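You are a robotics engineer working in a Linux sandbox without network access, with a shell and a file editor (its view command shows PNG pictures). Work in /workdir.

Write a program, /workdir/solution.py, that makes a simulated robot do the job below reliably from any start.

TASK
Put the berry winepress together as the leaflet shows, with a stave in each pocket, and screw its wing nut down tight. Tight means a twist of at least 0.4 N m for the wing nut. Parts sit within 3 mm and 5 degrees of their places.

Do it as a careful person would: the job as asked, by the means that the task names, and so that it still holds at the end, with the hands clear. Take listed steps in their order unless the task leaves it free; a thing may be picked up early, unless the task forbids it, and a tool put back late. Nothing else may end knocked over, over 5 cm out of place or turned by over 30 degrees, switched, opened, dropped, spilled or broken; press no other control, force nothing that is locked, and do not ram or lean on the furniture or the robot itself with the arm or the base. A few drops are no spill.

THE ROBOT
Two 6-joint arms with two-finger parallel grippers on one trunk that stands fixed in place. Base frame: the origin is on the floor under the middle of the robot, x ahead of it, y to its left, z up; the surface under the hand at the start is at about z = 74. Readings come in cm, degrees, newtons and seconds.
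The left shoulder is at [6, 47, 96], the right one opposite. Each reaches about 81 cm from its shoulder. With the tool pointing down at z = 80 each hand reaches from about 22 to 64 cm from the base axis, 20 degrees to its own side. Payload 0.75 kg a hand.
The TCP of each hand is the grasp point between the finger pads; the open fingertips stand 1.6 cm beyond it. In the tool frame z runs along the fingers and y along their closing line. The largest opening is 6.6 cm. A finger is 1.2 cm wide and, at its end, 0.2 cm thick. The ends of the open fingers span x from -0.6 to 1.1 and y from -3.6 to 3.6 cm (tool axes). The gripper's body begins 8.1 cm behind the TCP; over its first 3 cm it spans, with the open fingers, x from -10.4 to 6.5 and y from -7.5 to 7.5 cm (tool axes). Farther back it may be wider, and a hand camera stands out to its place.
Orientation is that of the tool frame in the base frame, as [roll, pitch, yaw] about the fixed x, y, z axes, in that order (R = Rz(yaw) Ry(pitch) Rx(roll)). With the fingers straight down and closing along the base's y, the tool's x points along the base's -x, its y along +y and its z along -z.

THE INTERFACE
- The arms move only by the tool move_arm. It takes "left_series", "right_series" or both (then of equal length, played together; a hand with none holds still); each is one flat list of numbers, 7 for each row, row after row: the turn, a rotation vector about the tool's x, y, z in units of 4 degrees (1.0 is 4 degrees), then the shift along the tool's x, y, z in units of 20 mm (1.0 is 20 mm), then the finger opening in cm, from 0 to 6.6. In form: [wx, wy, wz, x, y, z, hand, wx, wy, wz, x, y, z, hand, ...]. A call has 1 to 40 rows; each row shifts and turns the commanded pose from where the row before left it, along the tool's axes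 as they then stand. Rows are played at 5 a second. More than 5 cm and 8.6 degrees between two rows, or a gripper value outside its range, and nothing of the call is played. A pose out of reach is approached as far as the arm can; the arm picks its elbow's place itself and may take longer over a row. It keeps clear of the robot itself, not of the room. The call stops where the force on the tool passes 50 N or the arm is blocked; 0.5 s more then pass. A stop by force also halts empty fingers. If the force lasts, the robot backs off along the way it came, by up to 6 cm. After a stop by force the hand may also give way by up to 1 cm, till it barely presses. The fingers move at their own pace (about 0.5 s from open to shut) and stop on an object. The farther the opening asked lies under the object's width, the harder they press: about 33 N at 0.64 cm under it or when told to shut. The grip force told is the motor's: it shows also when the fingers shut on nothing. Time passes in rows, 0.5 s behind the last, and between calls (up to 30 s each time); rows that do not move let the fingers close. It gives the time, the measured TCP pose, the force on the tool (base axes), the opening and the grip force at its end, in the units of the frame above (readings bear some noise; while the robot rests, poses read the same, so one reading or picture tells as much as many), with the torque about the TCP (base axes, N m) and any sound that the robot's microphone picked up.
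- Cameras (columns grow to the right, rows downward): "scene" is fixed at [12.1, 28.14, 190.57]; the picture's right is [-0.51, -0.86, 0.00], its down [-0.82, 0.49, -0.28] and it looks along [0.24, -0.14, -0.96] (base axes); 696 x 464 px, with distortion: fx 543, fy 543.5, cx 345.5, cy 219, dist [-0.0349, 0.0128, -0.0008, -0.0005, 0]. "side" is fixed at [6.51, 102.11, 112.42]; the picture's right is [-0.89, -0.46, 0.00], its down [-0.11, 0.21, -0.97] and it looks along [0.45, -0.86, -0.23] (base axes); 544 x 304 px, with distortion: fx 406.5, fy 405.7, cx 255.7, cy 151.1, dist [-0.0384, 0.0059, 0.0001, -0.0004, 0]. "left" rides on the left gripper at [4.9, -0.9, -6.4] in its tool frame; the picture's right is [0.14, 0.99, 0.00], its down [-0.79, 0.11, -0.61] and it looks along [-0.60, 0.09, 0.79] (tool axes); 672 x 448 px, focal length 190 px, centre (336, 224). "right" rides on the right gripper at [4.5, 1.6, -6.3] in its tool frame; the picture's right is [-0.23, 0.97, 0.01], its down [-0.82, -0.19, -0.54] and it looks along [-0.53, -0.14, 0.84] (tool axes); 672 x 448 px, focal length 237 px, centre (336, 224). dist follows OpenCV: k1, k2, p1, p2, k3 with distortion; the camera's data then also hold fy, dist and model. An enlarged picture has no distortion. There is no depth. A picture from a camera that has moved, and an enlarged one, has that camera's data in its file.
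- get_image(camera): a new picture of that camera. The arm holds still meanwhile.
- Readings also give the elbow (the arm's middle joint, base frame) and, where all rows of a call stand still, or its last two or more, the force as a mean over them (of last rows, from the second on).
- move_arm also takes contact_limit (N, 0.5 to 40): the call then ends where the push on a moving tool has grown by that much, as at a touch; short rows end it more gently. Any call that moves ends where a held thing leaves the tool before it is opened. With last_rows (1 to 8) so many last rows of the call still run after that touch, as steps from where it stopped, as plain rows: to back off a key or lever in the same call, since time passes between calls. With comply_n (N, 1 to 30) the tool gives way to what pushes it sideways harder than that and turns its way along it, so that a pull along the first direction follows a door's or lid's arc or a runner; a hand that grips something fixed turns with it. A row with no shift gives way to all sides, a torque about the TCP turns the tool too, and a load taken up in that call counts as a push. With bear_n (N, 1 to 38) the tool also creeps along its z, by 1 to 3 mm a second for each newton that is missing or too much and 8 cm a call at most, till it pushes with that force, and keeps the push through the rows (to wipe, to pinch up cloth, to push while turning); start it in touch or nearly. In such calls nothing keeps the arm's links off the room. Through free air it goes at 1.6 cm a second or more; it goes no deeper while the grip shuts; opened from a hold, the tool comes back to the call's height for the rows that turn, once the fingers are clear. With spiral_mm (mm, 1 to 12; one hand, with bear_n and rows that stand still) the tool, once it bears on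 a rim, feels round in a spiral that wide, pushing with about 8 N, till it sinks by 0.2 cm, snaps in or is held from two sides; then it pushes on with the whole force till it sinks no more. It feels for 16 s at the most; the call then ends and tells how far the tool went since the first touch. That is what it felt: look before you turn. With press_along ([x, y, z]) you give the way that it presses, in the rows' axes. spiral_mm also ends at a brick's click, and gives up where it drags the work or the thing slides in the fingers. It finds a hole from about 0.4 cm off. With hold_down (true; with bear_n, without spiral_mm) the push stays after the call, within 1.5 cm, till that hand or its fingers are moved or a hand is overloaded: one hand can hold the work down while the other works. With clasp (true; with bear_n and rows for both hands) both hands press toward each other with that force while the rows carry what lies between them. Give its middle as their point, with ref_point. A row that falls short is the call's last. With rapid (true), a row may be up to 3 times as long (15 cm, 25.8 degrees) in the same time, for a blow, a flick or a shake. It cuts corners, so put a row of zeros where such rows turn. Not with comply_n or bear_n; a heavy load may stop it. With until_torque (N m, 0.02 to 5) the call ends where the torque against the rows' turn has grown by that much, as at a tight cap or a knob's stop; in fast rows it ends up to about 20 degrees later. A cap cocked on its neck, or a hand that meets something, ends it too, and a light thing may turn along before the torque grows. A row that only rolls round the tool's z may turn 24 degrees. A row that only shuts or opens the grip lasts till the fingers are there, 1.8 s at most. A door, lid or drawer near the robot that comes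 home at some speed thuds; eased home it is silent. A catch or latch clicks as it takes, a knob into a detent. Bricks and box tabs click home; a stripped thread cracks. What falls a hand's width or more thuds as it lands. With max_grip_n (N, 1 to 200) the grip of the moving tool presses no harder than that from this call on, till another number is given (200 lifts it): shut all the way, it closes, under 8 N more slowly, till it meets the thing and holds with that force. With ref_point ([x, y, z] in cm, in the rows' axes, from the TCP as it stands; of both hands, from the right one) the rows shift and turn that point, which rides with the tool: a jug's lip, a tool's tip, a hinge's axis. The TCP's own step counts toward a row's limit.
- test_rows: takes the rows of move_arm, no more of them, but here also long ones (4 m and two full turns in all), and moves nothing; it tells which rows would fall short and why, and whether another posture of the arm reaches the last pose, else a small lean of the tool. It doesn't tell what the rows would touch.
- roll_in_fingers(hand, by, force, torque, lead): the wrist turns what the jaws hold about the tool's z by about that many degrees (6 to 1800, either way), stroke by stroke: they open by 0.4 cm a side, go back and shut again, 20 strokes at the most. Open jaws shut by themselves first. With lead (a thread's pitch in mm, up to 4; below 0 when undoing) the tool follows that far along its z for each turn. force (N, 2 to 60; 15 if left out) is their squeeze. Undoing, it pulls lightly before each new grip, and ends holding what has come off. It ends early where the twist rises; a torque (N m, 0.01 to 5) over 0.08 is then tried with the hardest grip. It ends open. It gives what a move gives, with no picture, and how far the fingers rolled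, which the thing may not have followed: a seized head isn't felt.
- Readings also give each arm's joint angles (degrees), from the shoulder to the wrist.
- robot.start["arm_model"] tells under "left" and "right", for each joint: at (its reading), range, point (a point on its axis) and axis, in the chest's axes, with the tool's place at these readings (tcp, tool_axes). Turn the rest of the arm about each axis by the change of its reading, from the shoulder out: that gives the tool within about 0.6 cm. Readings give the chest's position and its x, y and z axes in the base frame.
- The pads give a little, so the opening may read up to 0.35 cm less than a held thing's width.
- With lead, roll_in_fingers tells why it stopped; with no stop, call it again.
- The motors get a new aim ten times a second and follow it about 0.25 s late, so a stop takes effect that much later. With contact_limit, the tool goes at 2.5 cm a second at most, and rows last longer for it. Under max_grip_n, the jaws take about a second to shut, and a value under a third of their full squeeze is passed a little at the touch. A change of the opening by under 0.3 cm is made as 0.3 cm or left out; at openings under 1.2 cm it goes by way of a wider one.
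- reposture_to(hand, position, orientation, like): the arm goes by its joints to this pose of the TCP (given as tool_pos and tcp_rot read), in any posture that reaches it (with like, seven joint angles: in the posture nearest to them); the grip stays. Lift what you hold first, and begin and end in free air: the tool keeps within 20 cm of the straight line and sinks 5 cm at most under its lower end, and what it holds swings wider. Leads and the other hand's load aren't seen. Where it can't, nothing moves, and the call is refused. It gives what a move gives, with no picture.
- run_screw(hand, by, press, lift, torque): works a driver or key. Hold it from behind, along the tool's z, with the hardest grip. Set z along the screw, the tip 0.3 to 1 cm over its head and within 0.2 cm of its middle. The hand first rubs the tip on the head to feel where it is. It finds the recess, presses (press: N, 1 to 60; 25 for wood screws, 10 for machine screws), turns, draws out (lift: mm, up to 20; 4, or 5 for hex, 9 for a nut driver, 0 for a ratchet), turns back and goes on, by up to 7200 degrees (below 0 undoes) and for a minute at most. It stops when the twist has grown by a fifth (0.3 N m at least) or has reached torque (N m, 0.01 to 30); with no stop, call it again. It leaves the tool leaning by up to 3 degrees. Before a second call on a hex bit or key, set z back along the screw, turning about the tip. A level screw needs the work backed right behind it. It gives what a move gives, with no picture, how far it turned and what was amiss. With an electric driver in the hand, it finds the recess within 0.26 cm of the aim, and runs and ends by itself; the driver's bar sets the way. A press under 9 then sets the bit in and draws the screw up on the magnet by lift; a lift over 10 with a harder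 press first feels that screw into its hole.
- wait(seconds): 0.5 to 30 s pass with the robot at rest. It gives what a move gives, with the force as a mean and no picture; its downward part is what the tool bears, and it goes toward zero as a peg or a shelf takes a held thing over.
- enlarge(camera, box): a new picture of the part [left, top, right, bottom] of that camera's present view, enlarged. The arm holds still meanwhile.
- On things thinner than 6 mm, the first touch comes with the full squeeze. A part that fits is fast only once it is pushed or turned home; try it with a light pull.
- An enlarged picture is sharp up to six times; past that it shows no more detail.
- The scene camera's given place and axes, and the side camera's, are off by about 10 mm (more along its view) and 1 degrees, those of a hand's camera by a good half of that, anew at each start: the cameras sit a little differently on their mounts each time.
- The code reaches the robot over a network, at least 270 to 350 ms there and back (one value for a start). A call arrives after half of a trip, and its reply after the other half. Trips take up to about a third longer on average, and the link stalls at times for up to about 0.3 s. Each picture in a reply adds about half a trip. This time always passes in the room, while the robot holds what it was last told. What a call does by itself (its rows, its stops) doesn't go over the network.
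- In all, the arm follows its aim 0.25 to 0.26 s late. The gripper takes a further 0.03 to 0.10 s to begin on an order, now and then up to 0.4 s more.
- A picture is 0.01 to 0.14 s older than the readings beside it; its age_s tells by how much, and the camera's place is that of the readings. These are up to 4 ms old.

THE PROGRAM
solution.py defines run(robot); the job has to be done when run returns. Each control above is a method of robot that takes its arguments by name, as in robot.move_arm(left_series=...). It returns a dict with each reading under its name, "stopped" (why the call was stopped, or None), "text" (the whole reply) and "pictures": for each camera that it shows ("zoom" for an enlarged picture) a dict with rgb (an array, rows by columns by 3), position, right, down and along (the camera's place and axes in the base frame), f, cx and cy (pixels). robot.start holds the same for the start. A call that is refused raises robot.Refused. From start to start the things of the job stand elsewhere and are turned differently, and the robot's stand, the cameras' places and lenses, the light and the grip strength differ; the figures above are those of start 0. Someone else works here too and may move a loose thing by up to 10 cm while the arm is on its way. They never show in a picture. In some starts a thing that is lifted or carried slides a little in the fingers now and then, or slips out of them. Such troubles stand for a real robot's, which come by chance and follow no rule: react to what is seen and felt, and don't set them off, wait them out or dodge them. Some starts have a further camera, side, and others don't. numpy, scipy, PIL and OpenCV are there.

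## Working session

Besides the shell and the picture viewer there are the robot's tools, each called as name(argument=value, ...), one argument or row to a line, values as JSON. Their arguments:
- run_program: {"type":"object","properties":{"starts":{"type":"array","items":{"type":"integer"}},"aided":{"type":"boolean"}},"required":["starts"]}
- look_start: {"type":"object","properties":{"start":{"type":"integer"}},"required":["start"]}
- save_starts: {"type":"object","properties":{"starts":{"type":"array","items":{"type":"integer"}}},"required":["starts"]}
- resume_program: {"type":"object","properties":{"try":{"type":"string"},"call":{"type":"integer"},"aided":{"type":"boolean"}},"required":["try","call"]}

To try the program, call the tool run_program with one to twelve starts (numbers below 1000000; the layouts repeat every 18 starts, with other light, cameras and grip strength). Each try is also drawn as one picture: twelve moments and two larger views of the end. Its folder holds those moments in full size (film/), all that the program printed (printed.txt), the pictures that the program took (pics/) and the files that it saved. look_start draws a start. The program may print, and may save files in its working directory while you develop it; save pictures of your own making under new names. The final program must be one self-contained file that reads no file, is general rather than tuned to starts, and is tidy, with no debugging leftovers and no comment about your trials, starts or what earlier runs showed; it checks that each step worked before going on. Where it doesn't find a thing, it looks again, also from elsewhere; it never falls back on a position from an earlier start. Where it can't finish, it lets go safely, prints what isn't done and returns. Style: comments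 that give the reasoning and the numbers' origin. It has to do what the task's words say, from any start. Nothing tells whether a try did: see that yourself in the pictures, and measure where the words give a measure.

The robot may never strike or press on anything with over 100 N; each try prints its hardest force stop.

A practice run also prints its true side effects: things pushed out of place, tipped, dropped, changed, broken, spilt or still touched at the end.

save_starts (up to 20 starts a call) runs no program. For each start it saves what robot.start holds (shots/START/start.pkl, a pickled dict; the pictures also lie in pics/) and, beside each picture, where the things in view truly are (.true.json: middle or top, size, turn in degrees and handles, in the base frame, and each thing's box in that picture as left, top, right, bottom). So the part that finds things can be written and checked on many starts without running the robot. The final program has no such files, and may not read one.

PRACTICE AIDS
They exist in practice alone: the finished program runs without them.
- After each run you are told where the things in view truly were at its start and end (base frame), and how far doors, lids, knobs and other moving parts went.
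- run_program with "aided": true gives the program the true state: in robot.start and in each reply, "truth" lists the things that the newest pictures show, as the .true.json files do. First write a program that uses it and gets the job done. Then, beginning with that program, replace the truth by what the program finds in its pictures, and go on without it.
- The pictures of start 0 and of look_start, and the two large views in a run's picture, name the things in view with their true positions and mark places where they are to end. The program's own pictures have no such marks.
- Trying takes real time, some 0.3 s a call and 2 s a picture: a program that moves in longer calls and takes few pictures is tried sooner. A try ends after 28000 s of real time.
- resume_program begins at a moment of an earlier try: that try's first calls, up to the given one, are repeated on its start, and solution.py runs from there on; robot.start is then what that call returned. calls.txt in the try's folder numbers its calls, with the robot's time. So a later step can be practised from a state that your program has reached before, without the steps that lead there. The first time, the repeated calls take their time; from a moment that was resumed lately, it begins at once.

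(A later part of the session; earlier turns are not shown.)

```bash
cd /workdir && cat src/40_vision.py src/45_search.py src/50_kinematics.py
```

```text
# --------------------------------------------------------------------------
# Vision: a body's pose is fitted so that its edges meet those of a picture.
# --------------------------------------------------------------------------

# Brightness, red against green, and yellow against blue.  The hues count more
# than brightness because shadows change only the latter.
OPPONENT = np.array([[0.33, 0.33, 0.33], [1.0, -1.0, 0.0], [0.4, 0.4, -0.8]])


class View:
    """A picture without distortion, the pose of the camera that took it and, for
    a hand camera, the arm's joint angles."""

    def __init__(self, picture, T, q=None):
        self.rgb, self.T, self.q = picture["rgb"], T, q
        self.f, self.middle = picture["f"], np.array([picture["cx"], picture["cy"]]) - 0.5
        self.size = np.array(self.rgb.shape[1::-1])
        self.colour = self.rgb.astype(np.float32) @ OPPONENT.T.astype(np.float32)
        self.blurs = {}

    def blurred(self, sigma):
        if sigma not in self.blurs:
            self.blurs[sigma] = cv2.GaussianBlur(self.colour, (0, 0), sigma)
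        return self.blurs[sigma]

    def project(self, points):
        x = (points - self.T[:3, 3]) @ self.T[:3, :3]
        return x[..., :2] / np.maximum(x[..., 2:], 1e-3) * self.f + self.middle

    def rays(self, pixels):
        x = (pixels - self.middle) / self.f
        return np.concatenate([x, np.ones_like(x[..., :1])], -1) @ self.T[:3, :3].T

    def shows(self, pixels, border=3):
        return ((pixels > border) & (pixels < self.size - 1 - border)).all(-1)

    def sample(self, image, pixels):
        pixels = pixels.astype(np.float32)
        return cv2.remap(image, pixels[..., 0], pixels[..., 1], cv2.INTER_LINEAR, borderMode=cv2.BORDER_REPLICATE)


class Outline:
    """The edge points of a body that a view should show: place on the body,
    pixel, normal in the picture, and the step in colour along that normal."""

    def __init__(self, view, body, T, others, most=700):
        eye = view.T[:3, 3]
        things = [(body, T)] + list(others)
        local, tangents = body.edges(apply(inv(T), eye))
        points = apply(T, local)
        keep = np.flatnonzero(view.shows(view.project(points)))
        keep = thinned(keep, 4 * most)
        rays = points[keep] - eye
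        keep = keep[cast(things, eye, rays)[0] > 1 - 0.03 / norm(rays)]
        pixels = view.project(points[keep])
        along = unit(view.project(points[keep] + 0.01 * tangents[keep] @ T[:3, :3].T) - pixels)
        normals = along[:, ::-1] * [1, -1]
        sides = cast(things, eye, view.rays(np.vstack([pixels + 1.5 * normals, pixels - 1.5 * normals])))[1]
        steps = (sides[:len(keep)] - sides[len(keep):]) @ OPPONENT.T
        clear = thinned(np.flatnonzero(norm(steps) > 16), most)     # fainter steps drown in the grain
        self.local, self.pixels, self.normals = local[keep[clear]], pixels[clear], normals[clear]
        self.steps = steps[clear]

    def __len__(self):
        return len(self.pixels)

    def response(self, change):
        """How well changes in colour (points by candidates by 3) match the expected
        steps, from 0 to 1.  Half of the expected step counts nearly in full,
        since the exposure is not known."""
        along = (change * unit(self.steps)[:, None]).sum(-1)
        likeness = np.clip(along / (norm(change) + 1e-6), 0, 1)
        return np.tanh(np.maximum(along, 0) / (0.4 * norm(self.steps)[:, None] + 4)) * likeness ** 2, along

    def offsets(self, view, reach):
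        """Distance in pixels along each normal to the best edge within reach, and its worth."""
        pace = max(1.0, reach / 8)
        sigma = 0.8 * pace
        k = np.arange(-np.ceil(reach / pace) - 2, np.ceil(reach / pace) + 3) * pace
        profile = view.sample(view.blurred(sigma), self.pixels[:, None] + k[:, None] * self.normals[:, None])
        worth, slope = self.response(1.6 * (profile[:, 2:] - profile[:, :-2]))
        before, here, after, k = slope[:, :-2], slope[:, 1:-1], slope[:, 2:], k[2:-2]
        worth = np.where((here >= before) & (here > after), worth[:, 1:-1], 0)
        best = np.arange(len(self)), (worth * np.exp(-0.5 * (k / reach) ** 2)).argmax(1)
        bend = np.minimum(before[best] - 2 * here[best] + after[best], -1e-6)
        return k[best[1]] + pace * np.clip(0.5 * (before[best] - after[best]) / bend, -0.5, 0.5), worth[best]


def thinned(index, most):
    return index if len(index) <= most else index[np.linspace(0, len(index) - 1, most).astype(int)]


class Fit:
    """A fitted pose T.  score is the share of the expected edges that were found,
    count their number, spread the standard deviation of shift and turn in the
    body's axes."""

    def __init__(self, T, score=0.0, count=0, covariance=np.eye(6)):
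        self.T, self.score, self.count, self.covariance = T, score, count, covariance
        self.spread = np.sqrt(np.diag(covariance))


def refine(views, body, T, slack, others=(), reaches=(12, 8, 5, 3, 2, 2), prior=None):
    """Gauss-Newton fit of a body's pose, from wide to narrow edge search.  slack
    gives how far the pose may lie from the prior (T if there is none): six
    standard deviations in the body's axes, or a matrix whose columns are the
    motions of one standard deviation each."""
    slack = np.diag(slack) if np.ndim(slack) == 1 else slack
    stiffness = np.linalg.inv(slack @ slack.T + 1e-12 * np.eye(6))
    prior = T if prior is None else prior
    for reach in reaches:
        rows, gaps, worths = [], [], []
        for view in views:
            outline = Outline(view, body, T, others, 700 if reach < 4 else 350)
            if len(outline) == 0:
                continue
            gap, worth = outline.offsets(view, reach)
            eye = view.T[:3, 3]
            depth = (apply(T, outline.local) - eye) @ view.T[:3, 2]
            skew = (outline.normals * (outline.pixels - view.middle)).sum(1)
            pull = np.c_[outline.normals * view.f, -skew] / depth[:, None] @ view.T[:3, :3].T @ T[:3, :3]
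            rows.append(np.c_[pull, np.cross(outline.local, pull)])
            gaps.append(gap)
            worths.append(worth)
        if sum(map(len, gaps)) < 12:
            return Fit(T)
        J, gap, worth = np.vstack(rows), np.concatenate(gaps), np.concatenate(worths)
        off, x = untwist(inv(prior) @ T), np.zeros(6)
        for width in (0.6, 0.4, 0.3, 0.25):
            # Neighbouring points err alike, so a point counts as if it erred by the whole reach.
            w = worth / (1 + ((gap - J @ x) / (width * reach)) ** 2) ** 2 / reach ** 2
            H = J.T @ (J * w[:, None]) + stiffness
            x = np.linalg.solve(H, J.T @ (w * gap) - stiffness @ off)
        T = T @ twist(x)
    found = (np.abs(gap - J @ x) < 1.5) & (worth > 0.3)
    return Fit(T, found.mean(), len(found), np.linalg.inv(H))


def sweep(view, body, T, span, others=(), steps=14):
    """The best of a grid of shifts of up to span cm across the line of sight,
    as (worth, shifted pose)."""
    outline = Outline(view, body, T, others, 200)
    if len(outline) < 12:
        return 0.0, T
    sight = apply(T, outline.local.mean(0)) - view.T[:3, 3]
    across = np.linalg.svd(sight[None])[2][1:]
    grid = np.mgrid[-steps:steps + 1, -steps:steps + 1].reshape(2, -1).T / steps
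    grid = grid[norm(grid) <= 1.05]
    shifts = span * grid @ across
    pixels = view.project(apply(T, outline.local)[:, None] + shifts)
    pace = max(round(0.6 * span / steps * view.f / (sight @ view.T[:3, 2])), 1)
    image, side = view.blurred(0.8 * pace), pace * outline.normals[:, None]
    worth = outline.response(1.6 * (view.sample(image, pixels + side) - view.sample(image, pixels - side)))[0]
    worth = (worth * view.shows(pixels)).mean(0) * (1 - 0.1 * norm(grid) ** 2)
    return worth.max(), shifted(T, shifts[worth.argmax()])


def about(F, slack):
    """The slack of a body that may move by slack in the frame F (given in the body's frame)."""
    R, p = F[:3, :3], F[:3, 3]
    return np.block([[R, np.cross(p, R.T).T], [np.zeros((3, 3)), R]]) * slack
# --------------------------------------------------------------------------
# Search: a picture is laid flat on the table and compared with drawings of
# the wanted part.
# --------------------------------------------------------------------------

AREA = np.array([[16.0, -72.0], [92.0, 72.0]])     # from the robot's stand to beyond the arms' reach


class Chart:
    """A view resampled on the table's plane, white-balanced on the table's green."""

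    STEP = 0.3      # cm; about a pixel of the scene camera
    PATCH = 128     # cells over which a part looks alike, so that one drawing serves

    def __init__(self, view, table):
        self.eye, self.table = view.T[:3, 3], table
        x, y = np.meshgrid(*(np.arange(a, b, self.STEP) for a, b in AREA.T), indexing="ij")
        self.places = np.stack([x, y, table + 0 * x], -1)
        pixels = view.project(self.places)
        rgb, shown = view.sample(view.rgb, pixels).astype(np.float32), view.shows(pixels, 0)
        greenness = (rgb[shown] @ [-0.6, 1, -0.4]) / (rgb[shown].sum(1) + 60)
        rgb *= GREEN / np.median(rgb[shown][greenness >= np.quantile(greenness, 0.6)], axis=0)
        rgb[~shown] = GREEN
        self.rgb, self.looks = rgb, self.features(rgb)
        self.bare = shown & (self.looks[..., 0] < 0.25)

    @staticmethod
    def features(rgb):
        """Whether a colour is other than the table's (0 to 0.5), and how its hue differs.
        Shadows darken the table, so of brightness only a rise counts.  Shadows
        and grain stay under 0.1, and the dullest parts reach 0.2."""
        looks = np.log((rgb + 10) / (np.array(GREEN) + 10)) @ OPPONENT.T
        looks[..., 0] = 0.5 * np.clip(looks[..., 0], 0, 0.3)
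        looks = np.tanh(1.5 * looks)
        looks[..., 0] = np.clip(4 * (norm(looks) - 0.1), 0, 0.5)
        return cv2.GaussianBlur(looks.astype(np.float32), (0, 0), 0.8)

    def candidates(self, body, rests, count):
        """The likeliest poses of a body that lies in one of the given poses, shifted over the table."""
        n = int((body.radius + 3) / self.STEP)
        offsets = np.pad(np.mgrid[-n:n + 1, -n:n + 1].reshape(2, -1).T * self.STEP, ((0, 0), (0, 1)))
        padded = np.pad(self.looks, ((n, n), (n, n), (0, 0)), mode="edge")
        misfit = np.zeros((len(rests),) + self.looks.shape[:2])
        for i, j, k in product(range(0, misfit.shape[1], self.PATCH), range(0, misfit.shape[2], self.PATCH),
                               range(len(rests))):
            middle = self.places[i:i + self.PATCH, j:j + self.PATCH].mean((0, 1))
            distance, colours = cast([(body, shifted(rests[k], middle))], self.eye, middle + offsets - self.eye)
            drawing = self.features(colours.reshape(2 * n + 1, -1, 3))
            # The part and 1 cm of table round it are compared; farther out there may be neighbours.
            mask = cv2.dilate(np.isfinite(distance).reshape(2 * n + 1, -1).astype(np.uint8), np.ones((7, 7)))
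            patch = padded[i:i + self.PATCH + 2 * n, j:j + self.PATCH + 2 * n]
            misfit[k, i:i + self.PATCH, j:j + self.PATCH] = (
                cv2.matchTemplate(patch, drawing, cv2.TM_SQDIFF, mask=mask) / (drawing ** 2).sum())
        best, poses = misfit.min(0), []
        while len(poses) < count and best.min() < 0.95:      # bare table misfits by 1
            at = np.unravel_index(best.argmin(), best.shape)
            poses.append(shifted(rests[misfit[:, at[0], at[1]].argmin()], self.places[at]))
            trace("candidate", best.min())
            best[norm(self.places - self.places[at]) < np.clip(body.radius, 2.5, 10)] = 1
        return poses

    def leaflet(self):
        """The leaflet's pose: its front edge is where a long white strip lies behind bare table."""
        white = (self.rgb > 1.35 * np.array(GREEN)).all(-1)
        offsets = np.moveaxis(np.mgrid[-90:91, -90:91], 0, -1) * self.STEP
        yaws, scores = np.arange(-45, 46, 2) * DEG, []
        for yaw in yaws:
            x, y = np.moveaxis(offsets @ rot_z(yaw)[:2, :2], -1, 0)
            card = (np.abs(x - 1.5) < 1.5) & (np.abs(y) < 21)
            ends = (np.abs(x - 1.5) < 1.5) & (np.abs(y) < 25) & ~card
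            front = (np.abs(x + 1.5) < 1.5) & (np.abs(y) < 21)
            shares = [cv2.filter2D(where.astype(np.float32), -1, zone / zone.sum(), borderType=cv2.BORDER_CONSTANT)
                      for where, zone in ((white, card), (self.bare, front), (~white, ends))]
            scores.append(shares[0] * shares[1] * (0.8 + 0.2 * shares[2]))
        k, i, j = np.unravel_index(np.argmax(scores), np.shape(scores))
        trace("leaflet", np.max(scores))
        return pose(rot_z(yaws[k]), self.places[i, j]) if np.max(scores) > 0.35 else None
# --------------------------------------------------------------------------
# Kinematics.  The lengths and ranges are those of robot.start["arm_model"];
# the angles are counted about z, y, y, z, y, z from an upright arm.
# --------------------------------------------------------------------------

SHOULDERS = {"left": np.array([6.0, 47.0, 96.0]), "right": np.array([6.0, -47.0, 96.0])}
UPPER_ARM, FOREARM, HAND = np.array([6.0, 0.0, 30.0]), 30.0, 20.0
JOINT_AXES = (2, 1, 1, 2, 1, 2)
STRAIGHT = np.arctan2(UPPER_ARM[0], UPPER_ARM[2])       # the elbow's angle in a stretched arm

# The postures that are used.  They leave room for the lead that the soft joints
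# need, and keep off the straight elbow and wrist, where a pose no longer tells
# the joints' angles.
LOWEST = np.array([-110, -60, 26, -150, 14, -168]) * DEG
HIGHEST = np.array([110, 67, 160, 150, 118, 168]) * DEG


def links(q):
    """The pose of the link behind each joint, and last the TCP's, from the shoulder."""
    steps = (0 * UP, 0 * UP, UPPER_ARM, FOREARM * UP, 0 * UP, 0 * UP)
    poses = [np.eye(4)]
    for joint, (axis, step) in enumerate(zip(JOINT_AXES, steps)):
        poses.append(poses[-1] @ pose(rot_about(axis, q[..., joint]), step))
    return poses[1:] + [poses[-1] @ pose(p=HAND * UP)]


def forward(q):
    return links(q)[-1]


def inverse(T):
    """The joint angles for a TCP pose given from the shoulder, with the elbow up.
    Out of reach, the elbow comes out straight."""
    wrist = T[..., :3, 3] - HAND * T[..., :3, 2]
    upper = norm(UPPER_ARM)
    bend = np.arccos(np.clip((norm(wrist) ** 2 - upper ** 2 - FOREARM ** 2) / (2 * upper * FOREARM), -1, 1))
    waist = bearing(wrist)
    pitch = np.arctan2(norm(wrist[..., :2]), wrist[..., 2])
    pitch = pitch - np.arctan2(FOREARM * np.sin(bend), upper + FOREARM * np.cos(bend))
    M = rot_y(-pitch - bend) @ rot_z(-waist) @ T[..., :3, :3]
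    return np.stack([waist, pitch - STRAIGHT, bend + STRAIGHT, bearing(M[..., 2]), lean_of(M),
                     np.arctan2(M[..., 2, 1], -M[..., 2, 0])], -1)


def leeway(q):
    """How far a posture lies inside the postures that are used; below 0 outside."""
    return np.minimum(q - LOWEST, HIGHEST - q).min(-1)


def lead(q, side):
    """How far the commanded angles must lie from q for the joints to come to rest
    there.  side, from -1 to 1, tells which way each joint moved last.  Sag and
    friction grow with the lever of the hand's weight about the joint; the
    factors (degrees, and degrees per cm) are fitted to readings in free air."""
    poses = links(q)
    weight = apply(poses[-1], -HAND / 2 * UP)
    lever = np.array([T[:3, axis] @ np.cross(weight - T[:3, 3], UP) for T, axis in zip(poses, JOINT_AXES)])
    sag = lever * [0, 0.028, 0.013, 0.05, 0.02, 0]
    friction = np.abs(lever) * [0, 0.011, 0.008, 0.02, 0, 0] + [0.14, 0.45, 0.15, 0.07, 0.16, 0.12]
    return (sag + side * friction) * DEG
```

```bash
cd /workdir && cat src/55_arm.py src/60_world.py src/65_bench.py
```

```text
# --------------------------------------------------------------------------
# The robot: its readings, its cameras and its two arms.
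# --------------------------------------------------------------------------

WIDE = 6.6          # the largest opening
TIP = 1.6           # the fingertips stand this far beyond the TCP


class Trouble(Exception):
    """A step did not work."""


def camera_pose(picture):
    u, _, v = np.linalg.svd(np.stack([picture["right"], picture["down"], picture["along"]], 1))
    return pose(u @ v, picture["position"])


class Link:
    """The robot with its newest readings."""

    def __init__(self, robot):
        self.robot, self.reading = robot, robot.start

    def call(self, control, **arguments):
        try:
            self.reading = getattr(self.robot, control)(**arguments)
        except self.robot.Refused as refusal:
            raise Trouble(f"{control} was refused: {refusal}")
        trace("call", control, arguments, self.reading)
        return self.reading

    def picture(self, camera, T, points=None):
        """A picture of the points by the camera at T, or of all that it sees.  It is
        always an enlarged one, as these have no distortion."""
        lens = self.robot.start["pictures"][camera]
        size = np.array(lens["rgb"].shape[1::-1])
        middle, half = size / 2, size / 2
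        if points is not None:
            x = apply(inv(T), points)
            pixels = np.clip(x[:, :2] / np.maximum(x[:, 2:], 0.5) * lens["f"] + [lens["cx"], lens["cy"]], 0, size)
            half = half * max((np.ptp(pixels, axis=0) / size).max(), 1 / 6)     # sharp up to six times
            middle = np.clip((pixels.min(0) + pixels.max(0)) / 2, half, size - half)
        frame = np.r_[middle - half, middle + half].round().astype(int).tolist()
        reply = self.robot.enlarge(camera=camera, box=frame)
        trace("picture", camera, reply)
        return reply["pictures"]["zoom"]


class FixedCamera:
    """The scene camera.  Its given pose is corrected once the base is surveyed."""

    def __init__(self, link, name):
        self.link, self.name = link, name
        self.T = camera_pose(link.robot.start["pictures"][name])

    def view(self, points=None):
        return View(self.link.picture(self.name, self.T, points), self.T)


class Hand:
    """The gripper's shape in the tool frame.  The fingers taper evenly from the
    body, whose spans are given, to their tips; all else is drawn generously."""

    def __init__(self, camera):
        def section(side, z):
            back = TIP - z
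            return box((-0.6 - 0.28 * back, 0.9 + 0.24 * back), (0, side * (0.2 + 0.43 * back)), [z])

        stations = ((TIP, 0.0, 0.2), (0.0, -3.0, 0.4), (-3.0, -8.1, 0.8))
        self.fingers, points, sides = {}, [], []
        for side in (-1, 1):
            self.fingers[side] = Body(Block(np.vstack([section(side, TIP), section(side, -8.1)]), BLACK))
            for front, back, spacing in stations:
                points.append(skin(np.vstack([section(side, front), section(side, back)]), spacing))
                sides += [side] * len(points[-1])
        lens = camera + box(*[(-1.3, 1.3)] * 3)
        bulk = [box((-3.6, 3.6), (-7.8, 7.8), (-11, -7.8)), box((-4, 4), (-4.5, 4.5), (-24, -11)),
                box((-12.3, -4), (-3, 3), (-15, -8)), np.vstack([lens, lens + [-1, 0, -4]])]
        self.body = Body(*(Block(corners, BLACK) for corners in bulk))
        self.shut = np.vstack(points + [skin(corners, 1.0) for corners in bulk])
        self.spread = np.outer(np.r_[sides, np.zeros(len(self.shut) - len(sides))], [0, 0.5, 0])

    def points(self, opening):
        return self.shut + opening * self.spread

    def bodies(self, T, opening):
        return [(self.body, T)] + [(f, T @ pose(p=(0, side * opening / 2, 0))) for side, f in self.fingers.items()]


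class Arm:
    """An arm with its hand camera.  Poses are true ones, joint angles are as read;
    errors holds what lies between them: six offsets of the joints, then a twist
    of the camera on its mount and one of the shoulder."""

    def __init__(self, link, name):
        self.link, self.name, self.shoulder = link, name, SHOULDERS[name]
        self.mount = inv(self.read_pose()) @ camera_pose(link.robot.start["pictures"][name])
        self.hand = Hand(self.mount[:3, 3])
        self.errors = np.zeros(18)
        self.opening, self.load, self.hold = WIDE, None, None       # hold: the load's pose in the tool frame
        self.forget_command()

    def read_pose(self):
        roll, pitch, yaw = np.array(self.link.reading[self.name + "_tcp_rot"]) * DEG
        return pose(rot_z(yaw) @ rot_y(pitch) @ rot_x(roll), self.link.reading[self.name + "_tool_pos"])

    def width(self):
        return self.link.reading[self.name + "_grip_width"]

    def joints(self, read_pose=None):
        return inverse(shifted(self.read_pose() if read_pose is None else read_pose, -self.shoulder))

    def tool(self, q=None):
        q = self.joints() if q is None else q
        return shifted(twist(self.errors[12:]) @ forward(q + self.errors[:6]), self.shoulder)

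    def camera(self, q=None):
        return self.tool(q) @ twist(self.errors[6:12]) @ self.mount

    def posture(self, T):
        return inverse(inv(twist(self.errors[12:])) @ shifted(T, -self.shoulder)) - self.errors[:6]

    def view(self, points=None):
        picture = self.link.picture(self.name, self.camera(), points)
        q = self.joints(camera_pose(picture) @ inv(self.mount))
        return View(picture, self.camera(q), q)

    def forget_command(self):
        """Rows add to a commanded pose that is never told.  At the start and after a
        stop, the reading is the best guess for it."""
        self.command, self.goal = self.read_pose(), self.joints()
        self.aim, self.side, self.trim, self.anchored = self.goal, np.zeros(6), np.zeros(6), False

    def anchor(self):
        """Makes the commanded pose known again.  For free air only."""
        self.forget_command()
        T = shifted(forward(self.goal + lead(self.goal, 0)), self.shoulder)
        angles = Rotation.from_matrix(T[:3, :3]).as_euler("xyz", degrees=True)
        self.link.call("reposture_to", hand=self.name, position=T[:3, 3].tolist(), orientation=angles.tolist())
        self.command, self.anchored = T, True

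    def rows_to(self, T):
        """Rows from the commanded pose to T.  The robot rounds each to 0.01 cm and
        0.01 degrees; doing so here keeps the remainders from adding up."""
        rows = []
        for step in between(self.command, T, 2.1)[1:]:
            x = untwist(inv(self.command) @ step)
            shift, turn = x[:3].round(2), (x[3:] / DEG).round(2)
            self.command = self.command @ twist(np.r_[shift, turn * DEG])
            rows.append([*turn / 4, *shift / 2, self.opening])
        return rows

    def send(self, rows, **options):
        """Plays rows; tells whether they ran to their end."""
        for first in range(0, len(rows), 40):
            options[self.name + "_series"] = np.ravel(rows[first:first + 40]).tolist()
            if self.link.call("move_arm", **options)["stopped"]:
                self.forget_command()
                return False
        return True

    def follow(self, postures):
        """Moves through the postures, with the lead that friction and sag ask for."""
        rows = []
        for q in postures:
            # A joint counts as turned round once it is to go back by 0.2 degrees, its scatter at rest.
            self.side = np.clip(self.side + (q + self.trim - self.aim) / (0.1 * DEG), -1, 1)
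            self.goal, self.aim = q, q + self.trim
            rows += self.rows_to(shifted(forward(self.aim + lead(self.aim, self.side)), self.shoulder))
        return self.send(rows + [[0] * 6 + [self.opening]])

    def line(self, T, step=1.0):
        """Moves straight to T, by step cm a row."""
        postures = self.posture(between(self.tool(self.goal), T, step)[1:])
        if leeway(postures).min() < min(leeway(self.goal), 0) - 4 * DEG:
            raise Trouble(f"the {self.name} arm does not reach")
        return self.follow(postures)

    def miss(self, T, point=(0, 0, 0)):
        """Where a point of the tool frame is, from where it would be with the tool at T."""
        return apply(self.tool(), point) - apply(T, point)

    def settle(self, T, point=(0, 0, 0), within=0.08):
        """Trims the aim in free air until the point is where T puts it.  A move ends
        with a scatter of about 0.08 cm, so this takes a few."""
        for _ in range(8):
            miss = self.miss(T, point)
            trace("miss", miss)
            if norm(miss * [1, 1, 0.5]) < within:
                break
            self.trim = self.trim + 0.7 * (self.goal - self.joints())
            self.follow([self.goal])

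    def fingers(self, opening, **options):
        """Opens or shuts the fingers, and gives the width that they came to."""
        self.opening = float(np.clip(opening, 0, WIDE))
        self.send([[0] * 6 + [self.opening]] * 3, **options)
        return self.width()
# --------------------------------------------------------------------------
# Obstacles.  The hands work from above, so a map of heights is enough.
# --------------------------------------------------------------------------

CELL = 0.1          # cm
MAP_CORNER, MAP_CELLS = np.array([0.0, -80.0]), np.array([1100, 1600])


def cells_of(points):
    return np.clip(((points[..., :2] - MAP_CORNER) / CELL).astype(int), 0, MAP_CELLS - 1)


class Thing:
    """A body at the pose where it was last seen."""

    def __init__(self, name, body, T):
        self.name, self.body, self.T = name, body, T
        self.fitted, self.mapped_at, self.patch = False, None, None

    def heights(self):
        """The window of the map that it covers, and its heights there."""
        if self.mapped_at is not self.T:
            cells = cells_of(apply(self.T, self.body.points))
            window = tuple(slice(a, b + 1) for a, b in zip(cells.min(0), cells.max(0)))
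            places = (np.moveaxis(np.mgrid[window], 0, -1) + 0.5) * CELL + MAP_CORNER
            eye = self.T[:3, 3] + 3000 * UP
            rays = np.pad(places.reshape(-1, 2) - eye[:2], ((0, 0), (0, 1)), constant_values=-3000)
            heights = eye[2] - 3000 * cast([(self.body, self.T)], eye, rays)[0]
            self.mapped_at, self.patch = self.T, (window, heights.reshape(places.shape[:2]))
        return self.patch


class Relief:
    """The heights of the table, the things on it and the robot's stand, widened by a margin."""

    def __init__(self, things, table, margin):
        self.z = np.full(MAP_CELLS, table, np.float32)
        self.z[:round(18.5 / CELL)] = 87        # the stand's front edge and top, measured in pictures
        for thing in things:
            window, heights = thing.heights()
            self.z[window] = np.maximum(self.z[window], heights)
        self.z = cv2.dilate(self.z, np.ones([2 * round(margin / CELL) + 1] * 2))

    def depth(self, T, points):
        """How far points that ride on the poses T must rise to be clear; below 0 if they are."""
        points = apply(T, points)
        cells = cells_of(points)
        return (self.z[cells[..., 0], cells[..., 1]] - points[..., 2]).max(-1)
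# --------------------------------------------------------------------------
# The bench: what stands where, and how the arms get about.
# --------------------------------------------------------------------------

FOLDED = np.array([0, -55, 125, 0, 95, 0]) * DEG     # an arm drawn up over its shoulder, out of the pictures
LOOSE_PARTS = ("hoop", "pressing plate", "drain disc", "spacer block", "wing nut", "thrust collar")
ROUND_PARTS = ("drain disc", "pressing plate", "spacer block", "thrust collar")
FOUND = 0.45        # a thing shows 60 to 90 % of its edges; a wrong fit finds a third at most


def surroundings(body, T, margin):
    """The corners of a box round a body, for a camera to frame."""
    return apply(T, box(*zip(body.points.min(0) - margin, body.points.max(0) + margin)))


class Bench:
    def __init__(self, robot):
        self.link = Link(robot)
        self.scene = FixedCamera(self.link, "scene")
        self.arms = [Arm(self.link, name) for name in SHOULDERS]
        self.scale, self.kit, self.table = 1.0, kit_bodies(1.0), 74.0       # until they are measured
        self.things, self.base, self.chart = [], None, None

    def add(self, name, T):
        self.things.append(Thing(name, self.kit[name], T))
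        return self.things[-1]

    def named(self, name):
        return [thing for thing in self.things if thing.name == name]

    def other(self, arm):
        return self.arms[arm is self.arms[0]]

    def standing(self, without=None):
        """The things whose place is known and that no hand holds."""
        absent = [without] + [arm.load for arm in self.arms]
        return [thing for thing in self.things if thing.T is not None and thing not in absent]

    def relief(self, margin, without=None):
        return Relief(self.standing(without), self.table, margin)

    def scenery(self, view, without=None):
        """All that may hide a thing from a view, or lie behind it."""
        bodies = [(thing.body, thing.T) for thing in self.standing(without)]
        for arm in self.arms:
            own = norm(arm.camera()[:3, 3] - view.T[:3, 3]) < 3
            bodies += arm.hand.bodies(arm.tool(), arm.width())[int(own):]
            if arm.load not in (None, without):
                bodies.append((arm.load.body, arm.tool() @ arm.hold))
        return bodies

    def travel(self, arm, q, margin=1.6):
        """Goes to a posture by the joints, over the lowest arch that keeps the margin from everything."""
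        points = arm.hand.points(arm.opening if arm.load is None else arm.width())[::2]
        if arm.load is not None:
            points = np.vstack([points, apply(arm.hold, arm.load.body.points)])
        relief, ways = self.relief(margin), []
        for lift, tuck in ((0, 0), (5, 0), (10, 0), (15, 10), (20, 0), (30, 25), (35, 10), (50, 40), (70, 60)):
            ends = [np.clip(end + np.array([0, -lift, tuck, 0, 0, 0]) * DEG, LOWEST, HIGHEST) for end in (arm.goal, q)]
            corners = [arm.goal, *ends, q]
            # 2.5 degrees of the big joints move the hand by 3 cm a row.
            way = np.vstack([np.linspace(a, b, int(norm((b - a) / DEG / [2.5, 2.5, 4, 8, 8, 8])) + 2)[1:]
                             for a, b in zip(corners, corners[1:])])
            depths = np.maximum(relief.depth(arm.tool(way), points) + margin, 0)
            ways.append((depths.sum(), way))
            if not depths.any():
                break
        crowding, way = min(ways, key=lambda w: w[0])
        trace("travel", arm, crowding, len(ways), len(way))
        if not arm.anchored:
            arm.anchor()
        arm.trim = np.zeros(6)
        if not arm.follow(way):
            raise Trouble(f"the {arm.name} arm was stopped on its way")

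    def fold(self):
        for arm in self.arms:
            if norm(arm.goal - FOLDED) > 0.1:
                self.travel(arm, FOLDED, 3)

    # ---- finding things ----------------------------------------------------

    def examine(self, camera, body, T, turns, without=None):
        """Fits a body that lies on the table near T to a close-up."""
        view = camera.view(surroundings(body, T, 2.5))
        others = self.scenery(view, without)
        middle = pose(p=apply(T, body.centre))
        starts = [sweep(view, body, middle @ pose(rot_z(a)) @ inv(middle) @ T, 1.8, others, 9) for a in turns]
        T = max(starts, key=lambda start: start[0])[1]
        fit = refine([view], body, T, about(inv(T) @ middle, [4, 4, 4, 0.01, 0.01, 0.2]), others)
        trace("fit", "examine", [view], body, fit, others)
        # One view tells the distance poorly, so the body goes along the line of sight to the table.
        eye, sight = view.T[:3, 3], apply(fit.T, body.centre) - view.T[:3, 3]
        place = eye + sight * (middle[2, 3] - eye[2]) / sight[2]
        fit.T = pose(rot_z(yaw_of(fit.T @ inv(T))), place) @ pose(T[:3, :3]) @ pose(p=-body.centre)
        return fit

    def search(self, camera, chart, name, thing=None):
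        """The pose of a part on the table, or None."""
        body, best = self.kit[name], Fit(None)
        count = {"full rack": 12, "wing nut": 8, "hoop": 2}.get(name, 1)
        turns = np.arange(-90, 90, 10) if name == "hoop" else [0] if name in ROUND_PARTS else np.arange(-30, 31, 6)
        taken = Relief(self.standing(thing), self.table, 0)
        places = [T for T in chart.candidates(body, pose(rot_z(np.arange(count) * np.pi / count)), 14)
                  if taken.depth(T, [body.centre * [1, 1, 0]]) < 0.1]
        for T in places[:5]:
            fit = self.examine(camera, body, T, np.multiply(turns, DEG), thing)
            if fit.score > best.score:
                best = fit
            if best.score > FOUND + 0.1:
                break
        return best.T if best.score > 0.3 else None

    def survey(self):
        self.fold()
        chart = Chart(self.scene.view(), self.table)
        self.add("leaflet", chart.leaflet())
        self.base = self.add("base", self.search(self.scene, chart, "base"))
        self.calibrate()
        self.chart = chart = Chart(self.scene.view(), self.table)
        self.named("leaflet")[0].T = chart.leaflet()
        for _ in range(2):
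            rack = self.add("rack", self.search(self.scene, chart, "full rack"))
            for slot in slot_poses(self.scale):
                self.add("stave", rack.T @ slot)
        for name in LOOSE_PARTS:
            self.add(name, self.search(self.scene, chart, name))

    # ---- calibration -------------------------------------------------------

    def viewpoints(self, arm, count):
        """Postures, as unlike as can be, from which the hand's camera sees the base past the fingers."""
        spread = np.random.default_rng(0).uniform(-1, 1, (6, 30000))
        target = apply(self.base.T, DECK * UP)
        heading = bearing(target - arm.shoulder)
        R = rot_z(heading + 70 * DEG * spread[0]) @ rot_y((152 + 28 * spread[1]) * DEG) @ rot_z(np.pi * spread[2])
        # Every part is lower than the spindle; 5 cm above it leaves room for what the readings may err.
        T = pose(R, target + (spread[3:].T * [13, 16, 4] + [-9, 0, 22]) @ rot_z(heading).T)
        sight = (inv(T @ arm.mount) @ np.r_[target, 1])[:, :3]
        x, y = sight[:, :2].T / np.maximum(sight[:, 2], 1e-3)
        T = T[(leeway(arm.posture(T)) > 10 * DEG) & (np.abs(x) < 0.6) & (np.abs(y + 0.42) < 0.27)][:500]
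        points = arm.hand.points(WIDE)[::3]
        clear = (self.relief(7).depth(T, points) < -4) & (apply(T, points)[..., 2].min(1) > self.table + 19)
        postures = arm.posture(T[clear])
        unlike = norm((postures[:, None] - postures) / postures.std(0))
        chosen = [0]
        while len(chosen) < count:
            chosen.append(unlike[chosen].min(0).argmax())
        return sorted(postures[chosen], key=lambda q: q[5])

    def sight_base(self, arm):
        """The joint angles, and the base's pose in the frame of the hand's camera."""
        body = self.base.body
        view = arm.view(surroundings(body, self.base.T, 2))
        others = self.scenery(view, self.base)
        T = sweep(view, body, self.base.T, 5.5, others, 17)[1]
        fit = refine([view], body, T, [1.5, 1.5, 1.5, 0.08, 0.08, 0.1], others, (20, 16, 12, 8, 8, 5, 5, 3, 2, 2))
        trace("fit", "calib", [view], body, fit, others)
        return (arm, view.q, inv(view.T) @ fit.T) if fit.score > FOUND else None

    def calibrate(self):
        """The readings err by several degrees.  Views of the bolted base from many
        postures give the errors of both arms, the base's pose and the kit's size."""
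        sightings = []
        for arm in self.arms:
            for q in self.viewpoints(arm, 12):
                self.travel(arm, q, 4)
                sightings.append(self.sight_base(arm))
            self.fold()
        sightings = [sighting for sighting in sightings if sighting]
        if any(sum(sighting[0] is arm for sighting in sightings) < 7 for arm in self.arms):
            raise Trouble("the hands' cameras do not make out the base")
        # What the errors may be: the offsets grow toward the light wrist, the mount is off by 0.6 cm and degrees.
        usual = np.tile(np.r_[0.01, 0.02, 0.02, 0.04, 0.04, 0.05, np.repeat([0.6, 0.01, 0.2, 0.005], 3)], 2)

        def misfit(x):
            self.arms[0].errors, self.arms[1].errors = x[5:].reshape(2, -1)
            deck = pose(rot_z(x[3]), x[:3] + DECK * UP)
            seen = [arm.camera(q) @ pose(T[:3, :3], x[4] * T[:3, 3]) @ pose(p=DECK * UP) for arm, q, T in sightings]
            gaps = untwist(inv(deck) @ seen) / np.repeat([0.02, 0.06 * DEG], 3)      # the scatter of a good view
            return np.r_[(gaps / (1 + (norm(gaps)[:, None] / 6) ** 2) ** 0.25).ravel(), x[5:] / usual]

        x = least_squares(misfit, np.r_[self.base.T[:3, 3], yaw_of(self.base.T), 1, np.zeros(36)], x_scale="jac").x
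        left_over = np.median(np.abs(misfit(x)[:-36]))
        trace("calibrated", x, left_over, len(sightings))
        if left_over > 3:
            raise Trouble("the views of the base do not agree")
        self.scale, self.table, self.base.T = x[4], x[2], pose(rot_z(x[3]), x[:3])
        self.kit = kit_bodies(self.scale)
        for thing in self.things:
            thing.body = self.kit[thing.name]
        self.scene.T = self.anchored(self.scene.view(surroundings(self.base.body, self.base.T, 4)), 5).T

    def anchored(self, view, span):
        """A view whose camera pose is corrected so that the base lies where it was surveyed."""
        body, T, others = self.base.body, self.base.T, self.scenery(view, self.base)
        slack = about(inv(T) @ view.T, np.repeat([span / 4, span / 250], 3))
        fit = refine([view], body, sweep(view, body, T, span, others)[1], slack, others, prior=T)
        trace("fit", "anchor", [view], body, fit, others)
        if fit.score > FOUND:
            view.T = T @ inv(fit.T) @ view.T
        return view
```

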